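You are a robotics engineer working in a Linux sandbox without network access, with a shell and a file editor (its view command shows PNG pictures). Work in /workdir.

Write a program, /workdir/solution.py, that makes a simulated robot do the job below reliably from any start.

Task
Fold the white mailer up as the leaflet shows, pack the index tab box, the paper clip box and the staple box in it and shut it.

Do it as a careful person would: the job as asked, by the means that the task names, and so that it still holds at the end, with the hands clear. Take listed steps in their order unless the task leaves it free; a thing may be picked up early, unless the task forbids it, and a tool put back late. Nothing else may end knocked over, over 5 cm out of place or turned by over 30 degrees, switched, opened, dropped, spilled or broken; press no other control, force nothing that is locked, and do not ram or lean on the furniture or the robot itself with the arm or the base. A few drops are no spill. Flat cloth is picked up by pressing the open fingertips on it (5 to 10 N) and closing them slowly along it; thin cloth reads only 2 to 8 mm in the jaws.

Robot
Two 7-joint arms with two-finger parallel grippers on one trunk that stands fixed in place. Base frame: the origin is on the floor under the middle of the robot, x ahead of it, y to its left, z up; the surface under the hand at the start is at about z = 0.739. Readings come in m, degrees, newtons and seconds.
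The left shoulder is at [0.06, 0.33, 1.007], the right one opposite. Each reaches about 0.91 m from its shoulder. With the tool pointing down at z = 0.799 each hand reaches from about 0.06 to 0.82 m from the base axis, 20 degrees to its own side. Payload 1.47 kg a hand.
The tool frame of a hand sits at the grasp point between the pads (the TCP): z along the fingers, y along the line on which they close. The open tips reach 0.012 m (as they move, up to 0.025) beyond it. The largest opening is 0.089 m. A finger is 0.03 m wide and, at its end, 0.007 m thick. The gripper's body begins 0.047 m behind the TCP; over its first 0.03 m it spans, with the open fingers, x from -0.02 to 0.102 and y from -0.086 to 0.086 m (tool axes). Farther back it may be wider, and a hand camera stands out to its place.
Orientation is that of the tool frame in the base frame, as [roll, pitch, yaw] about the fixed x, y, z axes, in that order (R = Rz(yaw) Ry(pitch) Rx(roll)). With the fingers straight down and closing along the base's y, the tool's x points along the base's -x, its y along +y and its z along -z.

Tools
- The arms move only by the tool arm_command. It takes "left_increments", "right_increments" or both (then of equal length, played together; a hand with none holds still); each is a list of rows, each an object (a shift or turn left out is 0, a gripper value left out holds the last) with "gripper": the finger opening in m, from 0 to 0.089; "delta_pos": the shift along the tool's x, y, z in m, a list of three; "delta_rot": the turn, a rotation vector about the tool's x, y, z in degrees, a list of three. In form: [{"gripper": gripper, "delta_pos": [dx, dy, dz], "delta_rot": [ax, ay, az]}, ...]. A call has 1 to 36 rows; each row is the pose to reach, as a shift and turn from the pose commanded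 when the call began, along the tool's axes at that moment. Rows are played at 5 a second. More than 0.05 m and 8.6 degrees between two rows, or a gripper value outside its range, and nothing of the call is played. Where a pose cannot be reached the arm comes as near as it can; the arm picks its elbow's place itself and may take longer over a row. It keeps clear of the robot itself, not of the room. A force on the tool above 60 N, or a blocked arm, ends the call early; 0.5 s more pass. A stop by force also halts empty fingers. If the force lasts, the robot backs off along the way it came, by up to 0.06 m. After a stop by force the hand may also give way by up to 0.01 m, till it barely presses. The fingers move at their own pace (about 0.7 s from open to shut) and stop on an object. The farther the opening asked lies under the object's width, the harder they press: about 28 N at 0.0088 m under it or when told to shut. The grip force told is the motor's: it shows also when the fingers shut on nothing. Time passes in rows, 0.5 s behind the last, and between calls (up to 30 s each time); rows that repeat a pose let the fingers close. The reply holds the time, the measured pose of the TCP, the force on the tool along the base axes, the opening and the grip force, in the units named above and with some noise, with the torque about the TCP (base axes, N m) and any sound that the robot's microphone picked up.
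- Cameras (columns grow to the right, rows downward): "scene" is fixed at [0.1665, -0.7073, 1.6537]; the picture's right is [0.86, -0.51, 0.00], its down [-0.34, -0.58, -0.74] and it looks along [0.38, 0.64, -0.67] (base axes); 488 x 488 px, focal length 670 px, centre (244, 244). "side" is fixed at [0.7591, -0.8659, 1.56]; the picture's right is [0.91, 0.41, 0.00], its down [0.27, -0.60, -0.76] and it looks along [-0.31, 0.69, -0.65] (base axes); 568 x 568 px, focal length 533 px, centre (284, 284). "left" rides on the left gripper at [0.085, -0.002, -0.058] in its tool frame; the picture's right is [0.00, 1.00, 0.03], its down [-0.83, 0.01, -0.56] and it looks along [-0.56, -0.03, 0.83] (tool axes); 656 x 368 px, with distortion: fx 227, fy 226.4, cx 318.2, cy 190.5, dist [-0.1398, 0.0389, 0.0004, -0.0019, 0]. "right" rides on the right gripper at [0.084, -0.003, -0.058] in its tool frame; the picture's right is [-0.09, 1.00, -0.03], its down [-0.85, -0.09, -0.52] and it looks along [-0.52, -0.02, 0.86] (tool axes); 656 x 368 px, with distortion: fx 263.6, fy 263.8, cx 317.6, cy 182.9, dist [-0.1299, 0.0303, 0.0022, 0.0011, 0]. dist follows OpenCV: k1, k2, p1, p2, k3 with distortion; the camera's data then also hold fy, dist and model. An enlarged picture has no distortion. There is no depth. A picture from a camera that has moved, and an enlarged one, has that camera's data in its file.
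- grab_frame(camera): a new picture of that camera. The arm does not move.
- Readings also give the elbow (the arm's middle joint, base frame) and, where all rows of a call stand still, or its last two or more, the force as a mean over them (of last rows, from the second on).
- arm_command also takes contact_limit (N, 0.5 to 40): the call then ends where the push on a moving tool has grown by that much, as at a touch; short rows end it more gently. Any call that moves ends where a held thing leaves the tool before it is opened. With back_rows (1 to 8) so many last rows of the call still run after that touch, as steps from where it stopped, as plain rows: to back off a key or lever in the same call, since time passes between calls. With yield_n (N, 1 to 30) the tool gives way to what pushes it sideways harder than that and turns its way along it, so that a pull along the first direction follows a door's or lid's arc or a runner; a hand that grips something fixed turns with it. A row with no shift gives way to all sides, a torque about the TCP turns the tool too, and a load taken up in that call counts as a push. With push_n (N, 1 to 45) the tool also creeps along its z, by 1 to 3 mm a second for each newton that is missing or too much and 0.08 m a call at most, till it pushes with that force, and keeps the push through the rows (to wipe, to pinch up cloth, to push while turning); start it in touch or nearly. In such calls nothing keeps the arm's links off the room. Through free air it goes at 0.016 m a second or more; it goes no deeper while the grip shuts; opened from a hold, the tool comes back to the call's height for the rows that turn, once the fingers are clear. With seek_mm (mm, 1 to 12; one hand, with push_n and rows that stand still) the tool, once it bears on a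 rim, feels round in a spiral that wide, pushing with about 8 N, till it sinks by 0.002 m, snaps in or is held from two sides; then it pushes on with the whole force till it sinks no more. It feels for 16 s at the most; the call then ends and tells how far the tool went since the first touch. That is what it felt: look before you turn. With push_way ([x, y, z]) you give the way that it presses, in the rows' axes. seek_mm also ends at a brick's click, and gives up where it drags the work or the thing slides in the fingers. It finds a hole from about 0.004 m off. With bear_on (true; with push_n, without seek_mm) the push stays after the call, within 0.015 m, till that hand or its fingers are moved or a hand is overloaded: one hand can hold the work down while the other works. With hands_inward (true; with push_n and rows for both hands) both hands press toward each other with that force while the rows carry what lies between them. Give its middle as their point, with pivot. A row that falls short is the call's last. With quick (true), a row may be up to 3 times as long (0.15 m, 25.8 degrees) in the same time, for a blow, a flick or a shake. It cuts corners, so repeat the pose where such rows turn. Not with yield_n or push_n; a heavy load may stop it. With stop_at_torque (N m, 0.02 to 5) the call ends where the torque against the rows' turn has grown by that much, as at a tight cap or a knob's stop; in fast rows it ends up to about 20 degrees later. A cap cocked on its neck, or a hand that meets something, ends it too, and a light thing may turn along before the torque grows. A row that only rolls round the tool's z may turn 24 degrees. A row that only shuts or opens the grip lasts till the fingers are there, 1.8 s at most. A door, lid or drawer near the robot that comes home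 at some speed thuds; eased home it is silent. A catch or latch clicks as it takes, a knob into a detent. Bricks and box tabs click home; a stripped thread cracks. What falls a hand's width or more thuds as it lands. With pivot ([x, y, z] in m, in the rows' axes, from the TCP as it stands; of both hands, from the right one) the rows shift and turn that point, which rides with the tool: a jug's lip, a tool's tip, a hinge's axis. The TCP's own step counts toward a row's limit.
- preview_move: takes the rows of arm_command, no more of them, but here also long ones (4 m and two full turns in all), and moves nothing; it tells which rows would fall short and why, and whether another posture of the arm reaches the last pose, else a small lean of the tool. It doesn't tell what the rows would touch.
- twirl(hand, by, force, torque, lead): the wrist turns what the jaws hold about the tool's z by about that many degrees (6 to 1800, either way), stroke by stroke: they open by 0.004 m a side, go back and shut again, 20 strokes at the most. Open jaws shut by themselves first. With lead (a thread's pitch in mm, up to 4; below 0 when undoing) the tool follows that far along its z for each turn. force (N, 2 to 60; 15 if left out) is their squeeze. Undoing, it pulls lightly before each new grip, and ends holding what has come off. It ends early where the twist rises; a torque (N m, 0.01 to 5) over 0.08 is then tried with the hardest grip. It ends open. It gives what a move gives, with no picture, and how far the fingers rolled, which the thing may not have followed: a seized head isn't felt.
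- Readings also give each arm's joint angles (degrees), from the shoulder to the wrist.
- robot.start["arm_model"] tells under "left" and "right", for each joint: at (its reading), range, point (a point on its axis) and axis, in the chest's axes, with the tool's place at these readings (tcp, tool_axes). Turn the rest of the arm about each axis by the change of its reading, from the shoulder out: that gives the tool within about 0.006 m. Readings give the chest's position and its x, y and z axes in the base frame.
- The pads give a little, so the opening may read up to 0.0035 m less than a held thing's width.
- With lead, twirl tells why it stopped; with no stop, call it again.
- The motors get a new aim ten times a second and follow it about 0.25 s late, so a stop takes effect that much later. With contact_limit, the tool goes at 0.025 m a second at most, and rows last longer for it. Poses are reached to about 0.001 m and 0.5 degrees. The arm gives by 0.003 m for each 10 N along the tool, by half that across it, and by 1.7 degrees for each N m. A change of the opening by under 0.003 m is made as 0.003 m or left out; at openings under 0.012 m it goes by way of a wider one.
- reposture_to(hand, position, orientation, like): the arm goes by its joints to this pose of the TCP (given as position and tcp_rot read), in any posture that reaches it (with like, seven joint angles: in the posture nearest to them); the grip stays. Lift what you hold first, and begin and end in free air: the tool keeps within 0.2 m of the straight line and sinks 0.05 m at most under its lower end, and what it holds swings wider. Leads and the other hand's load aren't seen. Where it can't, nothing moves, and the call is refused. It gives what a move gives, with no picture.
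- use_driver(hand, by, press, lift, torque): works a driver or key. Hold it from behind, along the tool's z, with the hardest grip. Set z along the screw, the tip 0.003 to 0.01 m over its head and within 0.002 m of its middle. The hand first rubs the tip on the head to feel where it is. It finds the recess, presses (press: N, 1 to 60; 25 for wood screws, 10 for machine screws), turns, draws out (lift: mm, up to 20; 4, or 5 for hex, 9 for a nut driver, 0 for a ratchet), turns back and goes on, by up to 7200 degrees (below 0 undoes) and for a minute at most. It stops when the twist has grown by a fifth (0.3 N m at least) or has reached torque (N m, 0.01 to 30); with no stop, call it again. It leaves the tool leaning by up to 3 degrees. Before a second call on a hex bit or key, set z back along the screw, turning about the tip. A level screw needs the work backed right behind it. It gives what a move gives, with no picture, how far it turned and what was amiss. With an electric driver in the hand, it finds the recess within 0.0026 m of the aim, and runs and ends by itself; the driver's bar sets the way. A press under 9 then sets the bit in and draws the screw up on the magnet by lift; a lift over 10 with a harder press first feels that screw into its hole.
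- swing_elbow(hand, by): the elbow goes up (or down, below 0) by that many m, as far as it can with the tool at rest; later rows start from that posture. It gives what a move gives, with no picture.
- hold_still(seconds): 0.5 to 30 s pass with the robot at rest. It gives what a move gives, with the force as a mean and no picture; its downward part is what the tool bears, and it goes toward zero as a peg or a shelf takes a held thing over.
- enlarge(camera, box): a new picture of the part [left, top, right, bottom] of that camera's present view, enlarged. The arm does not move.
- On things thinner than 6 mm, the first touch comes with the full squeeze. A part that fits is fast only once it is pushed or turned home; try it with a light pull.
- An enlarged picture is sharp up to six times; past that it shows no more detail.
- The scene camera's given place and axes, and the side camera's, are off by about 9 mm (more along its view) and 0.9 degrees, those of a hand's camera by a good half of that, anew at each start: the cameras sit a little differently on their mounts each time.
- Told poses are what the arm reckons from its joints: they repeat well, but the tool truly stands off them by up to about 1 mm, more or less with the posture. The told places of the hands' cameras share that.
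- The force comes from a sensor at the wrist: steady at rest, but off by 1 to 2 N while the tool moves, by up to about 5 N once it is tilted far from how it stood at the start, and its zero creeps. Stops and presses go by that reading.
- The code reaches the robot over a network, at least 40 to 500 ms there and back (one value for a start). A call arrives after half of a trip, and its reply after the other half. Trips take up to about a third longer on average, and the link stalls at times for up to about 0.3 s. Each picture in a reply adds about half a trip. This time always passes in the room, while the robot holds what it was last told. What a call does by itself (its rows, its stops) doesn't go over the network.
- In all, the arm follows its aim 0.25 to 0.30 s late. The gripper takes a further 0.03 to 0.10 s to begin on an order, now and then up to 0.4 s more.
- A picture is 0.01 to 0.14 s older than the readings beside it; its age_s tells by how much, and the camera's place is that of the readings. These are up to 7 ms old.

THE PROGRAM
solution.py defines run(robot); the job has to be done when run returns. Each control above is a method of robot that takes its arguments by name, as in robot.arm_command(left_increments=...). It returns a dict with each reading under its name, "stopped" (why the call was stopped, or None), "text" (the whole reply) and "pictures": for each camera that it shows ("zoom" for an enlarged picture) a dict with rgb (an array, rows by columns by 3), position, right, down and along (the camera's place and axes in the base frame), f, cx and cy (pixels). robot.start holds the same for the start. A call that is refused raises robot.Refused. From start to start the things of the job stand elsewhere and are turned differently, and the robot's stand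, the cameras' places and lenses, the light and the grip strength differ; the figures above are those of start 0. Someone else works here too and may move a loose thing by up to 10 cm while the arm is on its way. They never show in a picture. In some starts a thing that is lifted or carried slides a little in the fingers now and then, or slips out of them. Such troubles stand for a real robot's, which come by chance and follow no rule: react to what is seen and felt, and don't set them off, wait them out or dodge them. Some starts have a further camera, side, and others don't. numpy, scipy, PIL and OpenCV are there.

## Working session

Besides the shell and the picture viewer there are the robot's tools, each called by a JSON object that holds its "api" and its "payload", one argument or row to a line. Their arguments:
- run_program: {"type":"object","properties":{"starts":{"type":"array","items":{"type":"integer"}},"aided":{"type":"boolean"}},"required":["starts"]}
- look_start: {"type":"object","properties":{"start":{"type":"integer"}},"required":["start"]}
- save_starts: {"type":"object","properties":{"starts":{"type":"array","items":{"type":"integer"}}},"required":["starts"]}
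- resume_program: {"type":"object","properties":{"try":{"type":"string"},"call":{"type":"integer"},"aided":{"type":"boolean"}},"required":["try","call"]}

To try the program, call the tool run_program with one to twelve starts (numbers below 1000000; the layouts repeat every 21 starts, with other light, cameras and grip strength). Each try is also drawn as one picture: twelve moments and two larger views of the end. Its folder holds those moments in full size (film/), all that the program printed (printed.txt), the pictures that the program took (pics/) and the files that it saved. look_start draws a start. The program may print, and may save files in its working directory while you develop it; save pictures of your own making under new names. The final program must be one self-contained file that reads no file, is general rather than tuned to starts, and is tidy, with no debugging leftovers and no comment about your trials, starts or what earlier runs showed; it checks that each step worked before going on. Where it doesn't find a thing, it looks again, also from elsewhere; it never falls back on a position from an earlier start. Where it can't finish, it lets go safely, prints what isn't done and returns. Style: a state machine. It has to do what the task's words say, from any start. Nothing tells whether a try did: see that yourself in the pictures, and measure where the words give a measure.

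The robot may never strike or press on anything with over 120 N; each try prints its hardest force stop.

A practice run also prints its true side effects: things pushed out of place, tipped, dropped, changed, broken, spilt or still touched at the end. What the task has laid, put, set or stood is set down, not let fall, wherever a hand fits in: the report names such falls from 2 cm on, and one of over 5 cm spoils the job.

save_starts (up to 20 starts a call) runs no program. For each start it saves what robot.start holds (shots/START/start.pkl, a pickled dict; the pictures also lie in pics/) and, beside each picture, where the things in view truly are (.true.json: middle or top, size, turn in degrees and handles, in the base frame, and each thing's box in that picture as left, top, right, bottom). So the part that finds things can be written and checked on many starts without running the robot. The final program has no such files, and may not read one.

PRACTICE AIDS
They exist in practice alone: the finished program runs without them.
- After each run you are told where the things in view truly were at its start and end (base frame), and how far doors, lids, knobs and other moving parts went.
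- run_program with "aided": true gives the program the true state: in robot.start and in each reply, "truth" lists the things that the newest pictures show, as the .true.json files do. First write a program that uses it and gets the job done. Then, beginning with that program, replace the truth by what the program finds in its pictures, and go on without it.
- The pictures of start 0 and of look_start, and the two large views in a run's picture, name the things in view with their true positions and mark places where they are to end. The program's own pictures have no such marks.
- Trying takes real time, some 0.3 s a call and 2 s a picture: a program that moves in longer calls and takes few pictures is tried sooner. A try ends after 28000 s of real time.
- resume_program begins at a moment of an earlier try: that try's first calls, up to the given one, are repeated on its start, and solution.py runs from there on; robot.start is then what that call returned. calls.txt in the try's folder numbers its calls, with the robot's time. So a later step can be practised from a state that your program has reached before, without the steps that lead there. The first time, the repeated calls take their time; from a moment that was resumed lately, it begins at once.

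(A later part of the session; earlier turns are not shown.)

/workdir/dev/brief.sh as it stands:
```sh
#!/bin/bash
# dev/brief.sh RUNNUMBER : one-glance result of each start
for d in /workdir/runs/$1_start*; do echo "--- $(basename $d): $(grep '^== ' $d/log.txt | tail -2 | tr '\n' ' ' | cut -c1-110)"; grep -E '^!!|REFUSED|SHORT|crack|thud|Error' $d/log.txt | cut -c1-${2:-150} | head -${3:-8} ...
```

{"api": "run_program", "payload": {
  "starts": [107,109,110,112,117],
  "aided": true
}}

```text
start 107: the program ran to its end; ended at 336 s after 235 calls; force stops 0; side effects: none; picture: runs/085_start107/film.png
truly, at the start (base frame, m): white mailer middle [0.675, 0.019, 0.75], turned 116.0 degrees; index tab box middle [0.771, -0.277, 0.757], turned -175.0 degrees; white mailer inside top [0.672, 0.018, 0.752], turned 116.0 degrees; paper clip box middle [0.654, 0.344, 0.758], turned 121.0 degrees; staple box middle [0.622, -0.222, 0.757], turned -146.0 degrees; white mailer right lid wing middle [0.475, 0.039, 0.75], turned to 0.0 degrees (shut 90.0, open 0.0); white mailer right back ear middle [0.549, 0.084, 0.75], turned to 0.0 degrees (shut 90.0, open 0.0); white mailer right inner wall middle [0.588, 0.196, 0.75], turned to 0.0 degrees (shut 90.0, open 0.0); white mailer tuck flap middle [0.449, -0.092, 0.75], turned to -0.0 degrees (shut 90.0, open 0.0); white mailer right wall top middle [0.604, 0.165, 0.75], turned to 0.0 degrees (shut 90.0, open 0.0); white mailer right outer wall middle [0.62, 0.132, 0.75], turned to -0.0 degrees (shut 90.0, open 0.0); white mailer left lid wing middle [0.568, -0.151, 0.75], turned to 0.0 degrees (shut 90.0, open 0.0); white mailer lid middle [0.522, -0.056, 0.75], turned to -0.0 degrees (shut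 90.0, open 0.0); white mailer back wall middle [0.598, -0.019, 0.75], turned to -0.0 degrees (shut 90.0, open 0.0); white mailer left back ear middle [0.649, -0.12, 0.75], turned to 0.0 degrees (shut 90.0, open 0.0); white mailer right front ear middle [0.701, 0.159, 0.75], turned to -0.0 degrees (shut 90.0, open 0.0)
truly, at the end (base frame, m): white mailer middle [0.536, -0.01, 0.751], turned 91.0 degrees; index tab box middle [0.701, -0.329, 0.757], turned -179.0 degrees; white mailer inside top [0.532, -0.01, 0.752], turned 91.0 degrees; paper clip box middle [0.654, 0.344, 0.758], turned 121.0 degrees; staple box middle [0.6, -0.429, 0.757], turned -167.0 degrees; white mailer right inner wall middle [0.533, 0.187, 0.751], turned to 0.0 degrees (shut 90.0, open 0.0); white mailer right wall top middle [0.533, 0.152, 0.751], turned to 0.1 degrees (shut 90.0, open 0.0); white mailer right lid wing middle [0.459, 0.094, 0.866], turned to 1.5 degrees (shut 90.0, open 0.0); white mailer right outer wall middle [0.534, 0.116, 0.751], turned to -0.0 degrees (shut 90.0, open 0.0); white mailer right back ear middle [0.472, 0.102, 0.78], turned to -1.1 degrees (shut 90.0, open 0.0); white mailer right front ear middle [0.604, 0.105, 0.777], turned to -0.7 degrees (shut 90.0, open 0.0); white mailer lid middle [0.461, -0.012, 0.866], turned to 10.2 degrees (shut 90.0, open 0.0); white mailer back wall middle [0.474, -0.011, 0.782], turned to 74.9 degrees (shut 90.0, open 0.0); white mailer front wall middle [0.606, -0.009, 0.779], turned to 60.4 degrees (shut 90.0, open 0.0); white mailer left inner wall middle [0.54, -0.207, 0.751], turned to 0.0 degrees (shut 90.0, open 0.0); white mailer left lid wing middle [0.463, -0.117, 0.866], turned to 1.2 degrees (shut 90.0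, open 0.0)
truly, parts that move: white mailer right lid wing turns from 90 (shut) to 0 (open) degrees: 0 at the start, 0 to 1.5 on the way, 1.5 at the end; white mailer right back ear turns from 90 (shut) to 0 (open) degrees: 0 at the start, -8.6 to 0 on the way, -1.1 at the end; white mailer right inner wall turns from 90 (shut) to 0 (open) degrees: 0 at the start, 0 to 0 on the way, 0 at the end; white mailer tuck flap turns from 90 (shut) to 0 (open) degrees: -0 at the start, -0 to -0 on the way, 0 at the end; white mailer right wall top turns from 90 (shut) to 0 (open) degrees: 0 at the start, 0 to 0.4 on the way, 0.1 at the end; white mailer right outer wall turns from 90 (shut) to 0 (open) degrees: -0 at the start, -0.1 to 0.1 on the way, -0 at the end; white mailer left lid wing turns from 90 (shut) to 0 (open) degrees: 0 at the start, 0 to 4.5 on the way, 1.2 at the end; white mailer lid turns from 90 (shut) to 0 (open) degrees: -0 at the start, -0 to 28.7 on the way, 10.2 at the end
Could not fold the front wall: the panel front stands at 127 degrees.
Could not fold the front wall: the panel front stands at 60 degrees.
Not done: fold the front wall, fold the first ears, fold the other ears, lock the first side, lock the other side, place the tray, pack the index tab box, pack the paper clip box, pack the staple box, fold the wings, tuck the flap in, press the lid home.

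start 109: the program ran to its end; ended at 556 s after 340 calls; force stops 0; side effects: none; picture: runs/085_start109/film.png
truly, at the start (base frame, m): white mailer middle [0.602, -0.057, 0.734], turned 32.0 degrees; index tab box middle [0.856, -0.114, 0.741], turned 180.0 degrees; white mailer inside top [0.6, -0.053, 0.736], turned 32.0 degrees; paper clip box middle [0.651, 0.346, 0.74], turned -43.0 degrees; staple box middle [0.561, -0.268, 0.74], turned 118.0 degrees; white mailer left front ear middle [0.551, -0.189, 0.734], turned to -0.0 degrees (shut 90.0, open 0.0); white mailer left inner wall middle [0.435, -0.162, 0.734], turned to 0.0 degrees (shut 90.0, open 0.0); white mailer left wall top middle [0.465, -0.143, 0.734], turned to 0.0 degrees (shut 90.0, open 0.0); white mailer left outer wall middle [0.495, -0.124, 0.734], turned to -0.0 degrees (shut 90.0, open 0.0); white mailer front wall middle [0.648, -0.13, 0.734], turned to 0.0 degrees (shut 90.0, open 0.0); white mailer tuck flap middle [0.468, 0.157, 0.734], turned to -0.0 degrees (shut 90.0, open 0.0); white mailer left back ear middle [0.46, -0.045, 0.734], turned to 0.0 degrees (shut 90.0, open 0.0); white mailer lid middle [0.511, 0.088, 0.734], turned to -0.0 degrees (shut 90.0, open 0.0); white mailer left lid wing middle [0.421, 0.032, 0.734], turned to 0.0 degrees (shut 90.0, open 0.0); white mailer right lid wing middle [0.6, 0.145, 0.734], turned to 0.0 degrees (shut 90.0, open 0.0); white mailer back wall middle [0.556, 0.017, 0.734], turned to -0.0 degrees (shut 90.0, open 0.0)
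truly, at the end (base frame, m): white mailer middle [0.535, 0.002, 0.734], turned 86.0 degrees; index tab box middle [0.7, -0.259, 0.741], turned 170.0 degrees; white mailer inside top [0.531, 0.002, 0.736], turned 86.0 degrees; paper clip box middle [0.651, 0.346, 0.74], turned -43.0 degrees; staple box middle [0.66, -0.37, 0.74], turned 107.0 degrees; white mailer left wall top middle [0.529, -0.088, 0.799], turned to 93.9 degrees (shut 90.0, open 0.0); white mailer right wall top middle [0.541, 0.092, 0.799], turned to 94.0 degrees (shut 90.0, open 0.0); white mailer right lid wing middle [0.496, 0.111, 0.851], turned to 1.4 degrees (shut 90.0, open 0.0); white mailer left lid wing middle [0.48, -0.101, 0.851], turned to -1.3 degrees (shut 90.0, open 0.0); white mailer left inner wall middle [0.529, -0.085, 0.767], turned to 85.4 degrees (shut 90.0, open 0.0); white mailer left front ear middle [0.56, -0.09, 0.765], turned to 89.5 degrees (shut 90.0, open 0.0); white mailer left outer wall middle [0.529, -0.092, 0.767], turned to 89.6 degrees (shut 90.0, open 0.0); white mailer right outer wall middle [0.541, 0.095, 0.767], turned to 89.6 degrees (shut 90.0, open 0.0); white mailer right inner wall middle [0.541, 0.088, 0.767], turned to 85.3 degrees (shut 90.0, open 0.0); white mailer right front ear middle [0.572, 0.09, 0.765], turned to 89.5 degrees (shut 90.0, open 0.0); white mailer left back ear middle [0.499, -0.086, 0.765], turned to 89.5 degrees (shut 90.0, open 0.0)
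truly, parts that move: white mailer left front ear turns from 90 (shut) to 0 (open) degrees: -0 at the start, -16.9 to 172 on the way, 89.5 at the end; white mailer left inner wall turns from 90 (shut) to 0 (open) degrees: 0 at the start, 0 to 107.3 on the way, 85.4 at the end; white mailer left wall top turns from 90 (shut) to 0 (open) degrees: 0 at the start, 0 to 99.3 on the way, 93.9 at the end; white mailer left outer wall turns from 90 (shut) to 0 (open) degrees: -0 at the start, -0.1 to 90.4 on the way, 89.6 at the end; white mailer front wall turns from 90 (shut) to 0 (open) degrees: 0 at the start, 0 to 145.3 on the way, 87.9 at the end; white mailer tuck flap turns from 90 (shut) to 0 (open) degrees: -0 at the start, -0 to -0 on the way, 0 at the end; white mailer left back ear turns from 90 (shut) to 0 (open) degrees: 0 at the start, -18.4 to 170.3 on the way, 89.5 at the end; white mailer lid turns from 90 (shut) to 0 (open) degrees: -0 at the start, -0 to 30.6 on the way, 9.1 at the end

start 110: the program ran to its end; ended at 705 s after 408 calls; force stops 0; side effects: none; picture: runs/085_start110/film.png
truly, at the start (base frame, m): white mailer middle [0.54, -0.046, 0.751], turned -68.0 degrees; index tab box middle [0.886, -0.343, 0.757], turned 169.0 degrees; white mailer inside top [0.543, -0.045, 0.753], turned -68.0 degrees; paper clip box middle [0.524, 0.33, 0.758], turned -17.0 degrees; staple box middle [0.415, -0.259, 0.758], turned -91.0 degrees; white mailer right front ear middle [0.504, -0.184, 0.751], turned to -0.0 degrees (shut 90.0, open 0.0); white mailer right inner wall middle [0.614, -0.228, 0.751], turned to 0.0 degrees (shut 90.0, open 0.0); white mailer right wall top middle [0.601, -0.196, 0.751], turned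 to 0.0 degrees (shut 90.0, open 0.0); white mailer right outer wall middle [0.587, -0.163, 0.751], turned to -0.0 degrees (shut 90.0, open 0.0); white mailer left inner wall middle [0.465, 0.136, 0.751], turned to 0.0 degrees (shut 90.0, open 0.0); white mailer left wall top middle [0.478, 0.104, 0.751], turned to 0.0 degrees (shut 90.0, open 0.0); white mailer front wall middle [0.46, -0.079, 0.751], turned to 0.0 degrees (shut 90.0, open 0.0); white mailer left outer wall middle [0.492, 0.071, 0.751], turned to -0.0 degrees (shut 90.0, open 0.0); white mailer left front ear middle [0.418, 0.027, 0.751], turned to -0.0 degrees (shut 90.0, open 0.0); white mailer right back ear middle [0.661, -0.119, 0.751], turned to 0.0 degrees (shut 90.0, open 0.0); white mailer left back ear middle [0.575, 0.092, 0.751], turned to 0.0 degrees (shut 90.0, open 0.0)
truly, at the end (base frame, m): white mailer middle [0.518, -0.008, 0.751], turned 86.0 degrees; index tab box middle [0.699, -0.35, 0.757], turned 169.0 degrees; white mailer inside top [0.514, -0.008, 0.753], turned 86.0 degrees; paper clip box middle [0.524, 0.33, 0.758], turned -17.0 degrees; staple box middle [0.391, -0.329, 0.758], turned -102.0 degrees; white mailer left wall top middle [0.51, -0.098, 0.816], turned to 94.9 degrees (shut 90.0, open 0.0); white mailer right wall top middle [0.525, 0.082, 0.816], turned to 93.7 degrees (shut 90.0, open 0.0); white mailer right lid wing middle [0.479, 0.101, 0.868], turned to 1.4 degrees (shut 90.0, open 0.0); white mailer left lid wing middle [0.462, -0.11, 0.868], turned to -0.5 degrees (shut 90.0, open 0.0); white mailer left inner wall middle [0.511, -0.095, 0.784], turned to 85.5 degrees (shut 90.0, open 0.0); white mailer left outer wall middle [0.51, -0.101,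 0.784], turned to 89.6 degrees (shut 90.0, open 0.0); white mailer left front ear middle [0.541, -0.1, 0.782], turned to 89.5 degrees (shut 90.0, open 0.0); white mailer right outer wall middle [0.525, 0.085, 0.784], turned to 89.6 degrees (shut 90.0, open 0.0); white mailer right inner wall middle [0.524, 0.078, 0.784], turned to 85.7 degrees (shut 90.0, open 0.0); white mailer right front ear middle [0.555, 0.079, 0.782], turned to 89.5 degrees (shut 90.0, open 0.0); white mailer left back ear middle [0.48, -0.096, 0.782], turned to 89.5 degrees (shut 90.0, open 0.0)
truly, parts that move: white mailer right front ear turns from 90 (shut) to 0 (open) degrees: -0 at the start, -27.8 to 172 on the way, 89.5 at the end; white mailer right inner wall turns from 90 (shut) to 0 (open) degrees: 0 at the start, 0 to 110.1 on the way, 85.7 at the end; white mailer right wall top turns from 90 (shut) to 0 (open) degrees: 0 at the start, -0.1 to 98.9 on the way, 93.7 at the end; white mailer right outer wall turns from 90 (shut) to 0 (open) degrees: -0 at the start, -0.1 to 90.4 on the way, 89.6 at the end; white mailer left inner wall turns from 90 (shut) to 0 (open) degrees: 0 at the start, 0 to 107.3 on the way, 85.5 at the end; white mailer left wall top turns from 90 (shut) to 0 (open) degrees: 0 at the start, -0.1 to 99.2 on the way, 94.9 at the end; white mailer front wall turns from 90 (shut) to 0 (open) degrees: 0 at the start, 0 to 148.9 on the way, 87.9 at the end; white mailer left outer wall turns from 90 (shut) to 0 (open) degrees: -0 at the start, -0.1 to 90.4 on the way, 89.6 at the end
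Could not lift the back wall: the panel back stands at 0 degrees.

start 112: the program ran to its end; ended at 568 s after 351 calls; force stops 0; side effects: none; picture: runs/085_start112/film.png
truly, at the start (base frame, m): white mailer middle [0.493, -0.097, 0.738], turned 2.0 degrees; index tab box middle [0.63, -0.316, 0.745], turned -8.0 degrees; white mailer inside top [0.493, -0.093, 0.74], turned 2.0 degrees; paper clip box middle [0.85, -0.167, 0.745], turned -2.0 degrees; staple box middle [0.713, 0.242, 0.745], turned -103.0 degrees; white mailer tuck flap middle [0.485, 0.155, 0.738], turned to -0.0 degrees (shut 90.0, open 0.0); white mailer lid middle [0.487, 0.074, 0.738], turned to -0.0 degrees (shut 90.0, open 0.0); white mailer left lid wing middle [0.381, 0.071, 0.738], turned to 0.0 degrees (shut 90.0, open 0.0); white mailer front wall middle [0.496, -0.183, 0.738], turned to 0.0 degrees (shut 90.0, open 0.0); white mailer right front ear middle [0.61, -0.179, 0.738], turned to -0.0 degrees (shut 90.0, open 0.0); white mailer back wall middle [0.49, -0.011, 0.738], turned to -0.0 degrees (shut 90.0, open 0.0); white mailer right lid wing middle [0.593, 0.078, 0.738], turned to 0.0 degrees (shut 90.0, open 0.0); white mailer left back ear middle [0.376, -0.016, 0.738], turned to 0.0 degrees (shut 90.0, open 0.0); white mailer left front ear middle [0.382, -0.186, 0.738], turned to -0.0 degrees (shut 90.0, open 0.0); white mailer right back ear middle [0.604, -0.008, 0.738], turned to 0.0 degrees (shut 90.0, open 0.0); white mailer right outer wall middle [0.619, -0.093, 0.738], turned to -0.0 degrees (shut 90.0, open 0.0)
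truly, at the end (base frame, m): white mailer middle [0.538, -0.005, 0.738], turned 84.0 degrees; index tab box middle [0.679, -0.319, 0.745], turned -8.0 degrees; white mailer inside top [0.534, -0.005, 0.74], turned 84.0 degrees; paper clip box middle [0.691, -0.449, 0.745], turned -24.0 degrees; staple box middle [0.713, 0.242, 0.745], turned -103.0 degrees; white mailer left wall top middle [0.529, -0.095, 0.803], turned to 93.2 degrees (shut 90.0, open 0.0); white mailer right wall top middle [0.547, 0.084, 0.803], turned to 93.4 degrees (shut 90.0, open 0.0); white mailer right lid wing middle [0.502, 0.105, 0.855], turned to 1.4 degrees (shut 90.0, open 0.0); white mailer left lid wing middle [0.48, -0.106, 0.855], turned to -0.3 degrees (shut 90.0, open 0.0); white mailer left inner wall middle [0.529, -0.091, 0.771], turned to 86.2 degrees (shut 90.0, open 0.0); white mailer left outer wall middle [0.529, -0.098, 0.771], turned to 89.6 degrees (shut 90.0, open 0.0); white mailer left front ear middle [0.559, -0.098, 0.77], turned to 89.5 degrees (shut 90.0, open 0.0); white mailer right outer wall middle [0.548, 0.088, 0.771], turned to 89.6 degrees (shut 90.0, open 0.0); white mailer right inner wall middle [0.547, 0.081, 0.771], turned to 86.0 degrees (shut 90.0, open 0.0); white mailer right front ear middle [0.578, 0.081, 0.77], turned to 89.5 degrees (shut 90.0, open 0.0); white mailer left back ear middle [0.499, -0.092, 0.77], turned to 89.5 degrees (shut 90.0, open 0.0)
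truly, parts that move: white mailer tuck flap turns from 90 (shut) to 0 (open) degrees: -0 at the start, -0 to -0 on the way, 0 at the end; white mailer lid turns from 90 (shut) to 0 (open) degrees: -0 at the start, -0 to 28.9 on the way, 8.3 at the end; white mailer left lid wing turns from 90 (shut) to 0 (open) degrees: 0 at the start, -0.3 to 4 on the way, -0.3 at the end; white mailer front wall turns from 90 (shut) to 0 (open) degrees: 0 at the start, 0 to 146.3 on the way, 87.9 at the end; white mailer right front ear turns from 90 (shut) to 0 (open) degrees: -0 at the start, -19.7 to 172 on the way, 89.5 at the end; white mailer back wall turns from 90 (shut) to 0 (open) degrees: -0 at the start, -0 to 145.8 on the way, 88 at the end; white mailer right lid wing turns from 90 (shut) to 0 (open) degrees: 0 at the start, 0 to 1.5 on the way, 1.4 at the end; white mailer left back ear turns from 90 (shut) to 0 (open) degrees: 0 at the start, -19.1 to 171.4 on the way, 89.5 at the end

start 117: the program ran to its end; ended at 605 s after 388 calls; force stops 0; side effects: none; picture: runs/085_start117/film.png
truly, at the start (base frame, m): white mailer middle [0.513, 0.039, 0.737], turned -90.0 degrees; index tab box middle [0.878, -0.277, 0.743], turned -166.0 degrees; white mailer inside top [0.517, 0.039, 0.739], turned -90.0 degrees; paper clip box middle [0.651, -0.209, 0.744], turned 108.0 degrees; staple box middle [0.388, 0.296, 0.744], turned -135.0 degrees; white mailer left front ear middle [0.428, 0.153, 0.737], turned to -0.0 degrees (shut 90.0, open 0.0); white mailer right inner wall middle [0.513, -0.158, 0.737], turned to 0.0 degrees (shut 90.0, open 0.0); white mailer left wall top middle [0.513, 0.201, 0.737], turned to 0.0 degrees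 (shut 90.0, open 0.0); white mailer left inner wall middle [0.513, 0.236, 0.737], turned to 0.0 degrees (shut 90.0, open 0.0); white mailer left outer wall middle [0.513, 0.165, 0.737], turned to -0.0 degrees (shut 90.0, open 0.0); white mailer right wall top middle [0.513, -0.123, 0.737], turned to 0.0 degrees (shut 90.0, open 0.0); white mailer front wall middle [0.427, 0.039, 0.737], turned to 0.0 degrees (shut 90.0, open 0.0); white mailer right outer wall middle [0.513, -0.087, 0.737], turned to -0.0 degrees (shut 90.0, open 0.0); white mailer left back ear middle [0.598, 0.152, 0.737], turned to 0.0 degrees (shut 90.0, open 0.0); white mailer right back ear middle [0.598, -0.075, 0.737], turned to 0.0 degrees (shut 90.0, open 0.0); white mailer right front ear middle [0.428, -0.075, 0.737], turned to -0.0 degrees (shut 90.0, open 0.0)
truly, at the end (base frame, m): white mailer middle [0.523, -0.006, 0.737], turned 90.0 degrees; index tab box middle [0.701, -0.359, 0.743], turned -172.0 degrees; white mailer inside top [0.519, -0.006, 0.739], turned 90.0 degrees; paper clip box middle [0.56, -0.44, 0.744], turned 84.0 degrees; staple box middle [0.388, 0.296, 0.744], turned -135.0 degrees; white mailer left wall top middle [0.524, -0.097, 0.802], turned to 94.0 degrees (shut 90.0, open 0.0); white mailer right wall top middle [0.523, 0.084, 0.802], turned to 93.4 degrees (shut 90.0, open 0.0); white mailer right lid wing middle [0.475, 0.099, 0.854], turned to 1.4 degrees (shut 90.0, open 0.0); white mailer left lid wing middle [0.476, -0.113, 0.854], turned to 0.5 degrees (shut 90.0, open 0.0); white mailer left front ear middle [0.554, -0.096, 0.769], turned to 89.5 degrees (shut 90.0, open 0.0); white mailer left outer wall middle [0.524, -0.1, 0.77], turned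 to 89.6 degrees (shut 90.0, open 0.0); white mailer left inner wall middle [0.524, -0.093, 0.77], turned to 85.4 degrees (shut 90.0, open 0.0); white mailer right outer wall middle [0.523, 0.087, 0.77], turned to 89.6 degrees (shut 90.0, open 0.0); white mailer right inner wall middle [0.523, 0.08, 0.77], turned to 86.0 degrees (shut 90.0, open 0.0); white mailer right front ear middle [0.553, 0.084, 0.769], turned to 89.5 degrees (shut 90.0, open 0.0); white mailer left back ear middle [0.493, -0.097, 0.769], turned to 89.5 degrees (shut 90.0, open 0.0)
truly, parts that move: white mailer left front ear turns from 90 (shut) to 0 (open) degrees: -0 at the start, -23.1 to 172 on the way, 89.5 at the end; white mailer right inner wall turns from 90 (shut) to 0 (open) degrees: 0 at the start, 0 to 109.4 on the way, 86 at the end; white mailer left wall top turns from 90 (shut) to 0 (open) degrees: 0 at the start, 0 to 99.3 on the way, 94 at the end; white mailer left inner wall turns from 90 (shut) to 0 (open) degrees: 0 at the start, 0 to 108.3 on the way, 85.4 at the end; white mailer left outer wall turns from 90 (shut) to 0 (open) degrees: -0 at the start, -0.1 to 90.5 on the way, 89.6 at the end; white mailer right wall top turns from 90 (shut) to 0 (open) degrees: 0 at the start, 0 to 98.5 on the way, 93.4 at the end; white mailer front wall turns from 90 (shut) to 0 (open) degrees: 0 at the start, 0 to 147.5 on the way, 87.9 at the end; white mailer right outer wall turns from 90 (shut) to 0 (open) degrees: -0 at the start, -0.1 to 90.4 on the way, 89.6 at the end
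```

```bash
cd /workdir; dev/brief.sh 085
```

```text
--- 085_start107: == END == time 336 real 481 cpu 34 
!! FAILURE fold the front wall : the panel front stands at 127 degrees
!! FAILURE fold the front wall : the panel front stands at 60 degrees
--- 085_start109: == place the tray call 340 t=556 == time 556 real 855 cpu 48 
--- 085_start110: == place the tray call 408 t=705 == time 705 real 1045 cpu 56 
!! FAILURE lift the back wall : the panel back stands at 0 degrees
--- 085_start112: == place the tray call 351 t=568 == time 568 real 863 cpu 46 
--- 085_start117: == place the tray call 388 t=605 == time 605 real 899 cpu 47 
```

```bash
cd /workdir && ls && wc -l src/*.py && cat dev/mk.sh dev/build.sh dev/brief.sh dev/sec.sh dev/show.sh
```

```text
__pycache__
bak
dev
pics
runs
shots
solution.py
src
start0
  318 src/a_base.py
  183 src/c_model.py
  305 src/d_vision.py
  117 src/e_scene.py
  483 src/f_fold.py
  207 src/g_pack.py
   99 src/h_lid.py
   48 src/i_run.py
 1760 total
#!/bin/bash
# dev build: dev/mk.sh "D.CHEAT=True; ..."
echo "$1" > /tmp/opts.py; /workdir/dev/build.sh /workdir/dev/wrap.py /tmp/opts.py
#!/bin/bash
# dev/build.sh [extra files]: concatenate the sources into solution.py (and dev/sol.py for offline tests)
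cd /workdir; cat src/[a-z]_*.py > dev/sol.py; cat dev/sol.py "$@" > solution.py; python3 -m py_compile solution.py
#!/bin/bash
# dev/brief.sh RUNNUMBER : one-glance result of each start
for d in /workdir/runs/$1_start*; do echo "--- $(basename $d): $(grep '^== ' $d/log.txt | tail -2 | tr '\n' ' ' | cut -c1-110)"; grep -E '^!!|REFUSED|SHORT|crack|thud|Error' $d/log.txt | cut -c1-${2:-150} | head -${3:-8}; done
#!/bin/bash
# sec.sh RUN[_startN] state-pattern [width]: the log of the matching states
cd /workdir; for d in $(ls -d runs/$1 runs/$1_* 2>/dev/null); do echo "--- $d"; awk -v p="$2" '/^== /{on=($0~p)} on' $d/log.txt | sed -E 's/ +/ /g; s/ t=[0-9]+//; s/ \|$//' | cut -c1-${3:-190}; done
#!/bin/bash
# show.sh RUN[_startN] pattern [width] [tail]
cd /workdir; for d in $(ls -d runs/$1 runs/$1_* 2>/dev/null); do echo "--- $d"; grep -E "$2" $d/log.txt | sed -E 's/ +/ /g' | tail -n ${4:-200} | cut -c1-${3:-170}; done
```

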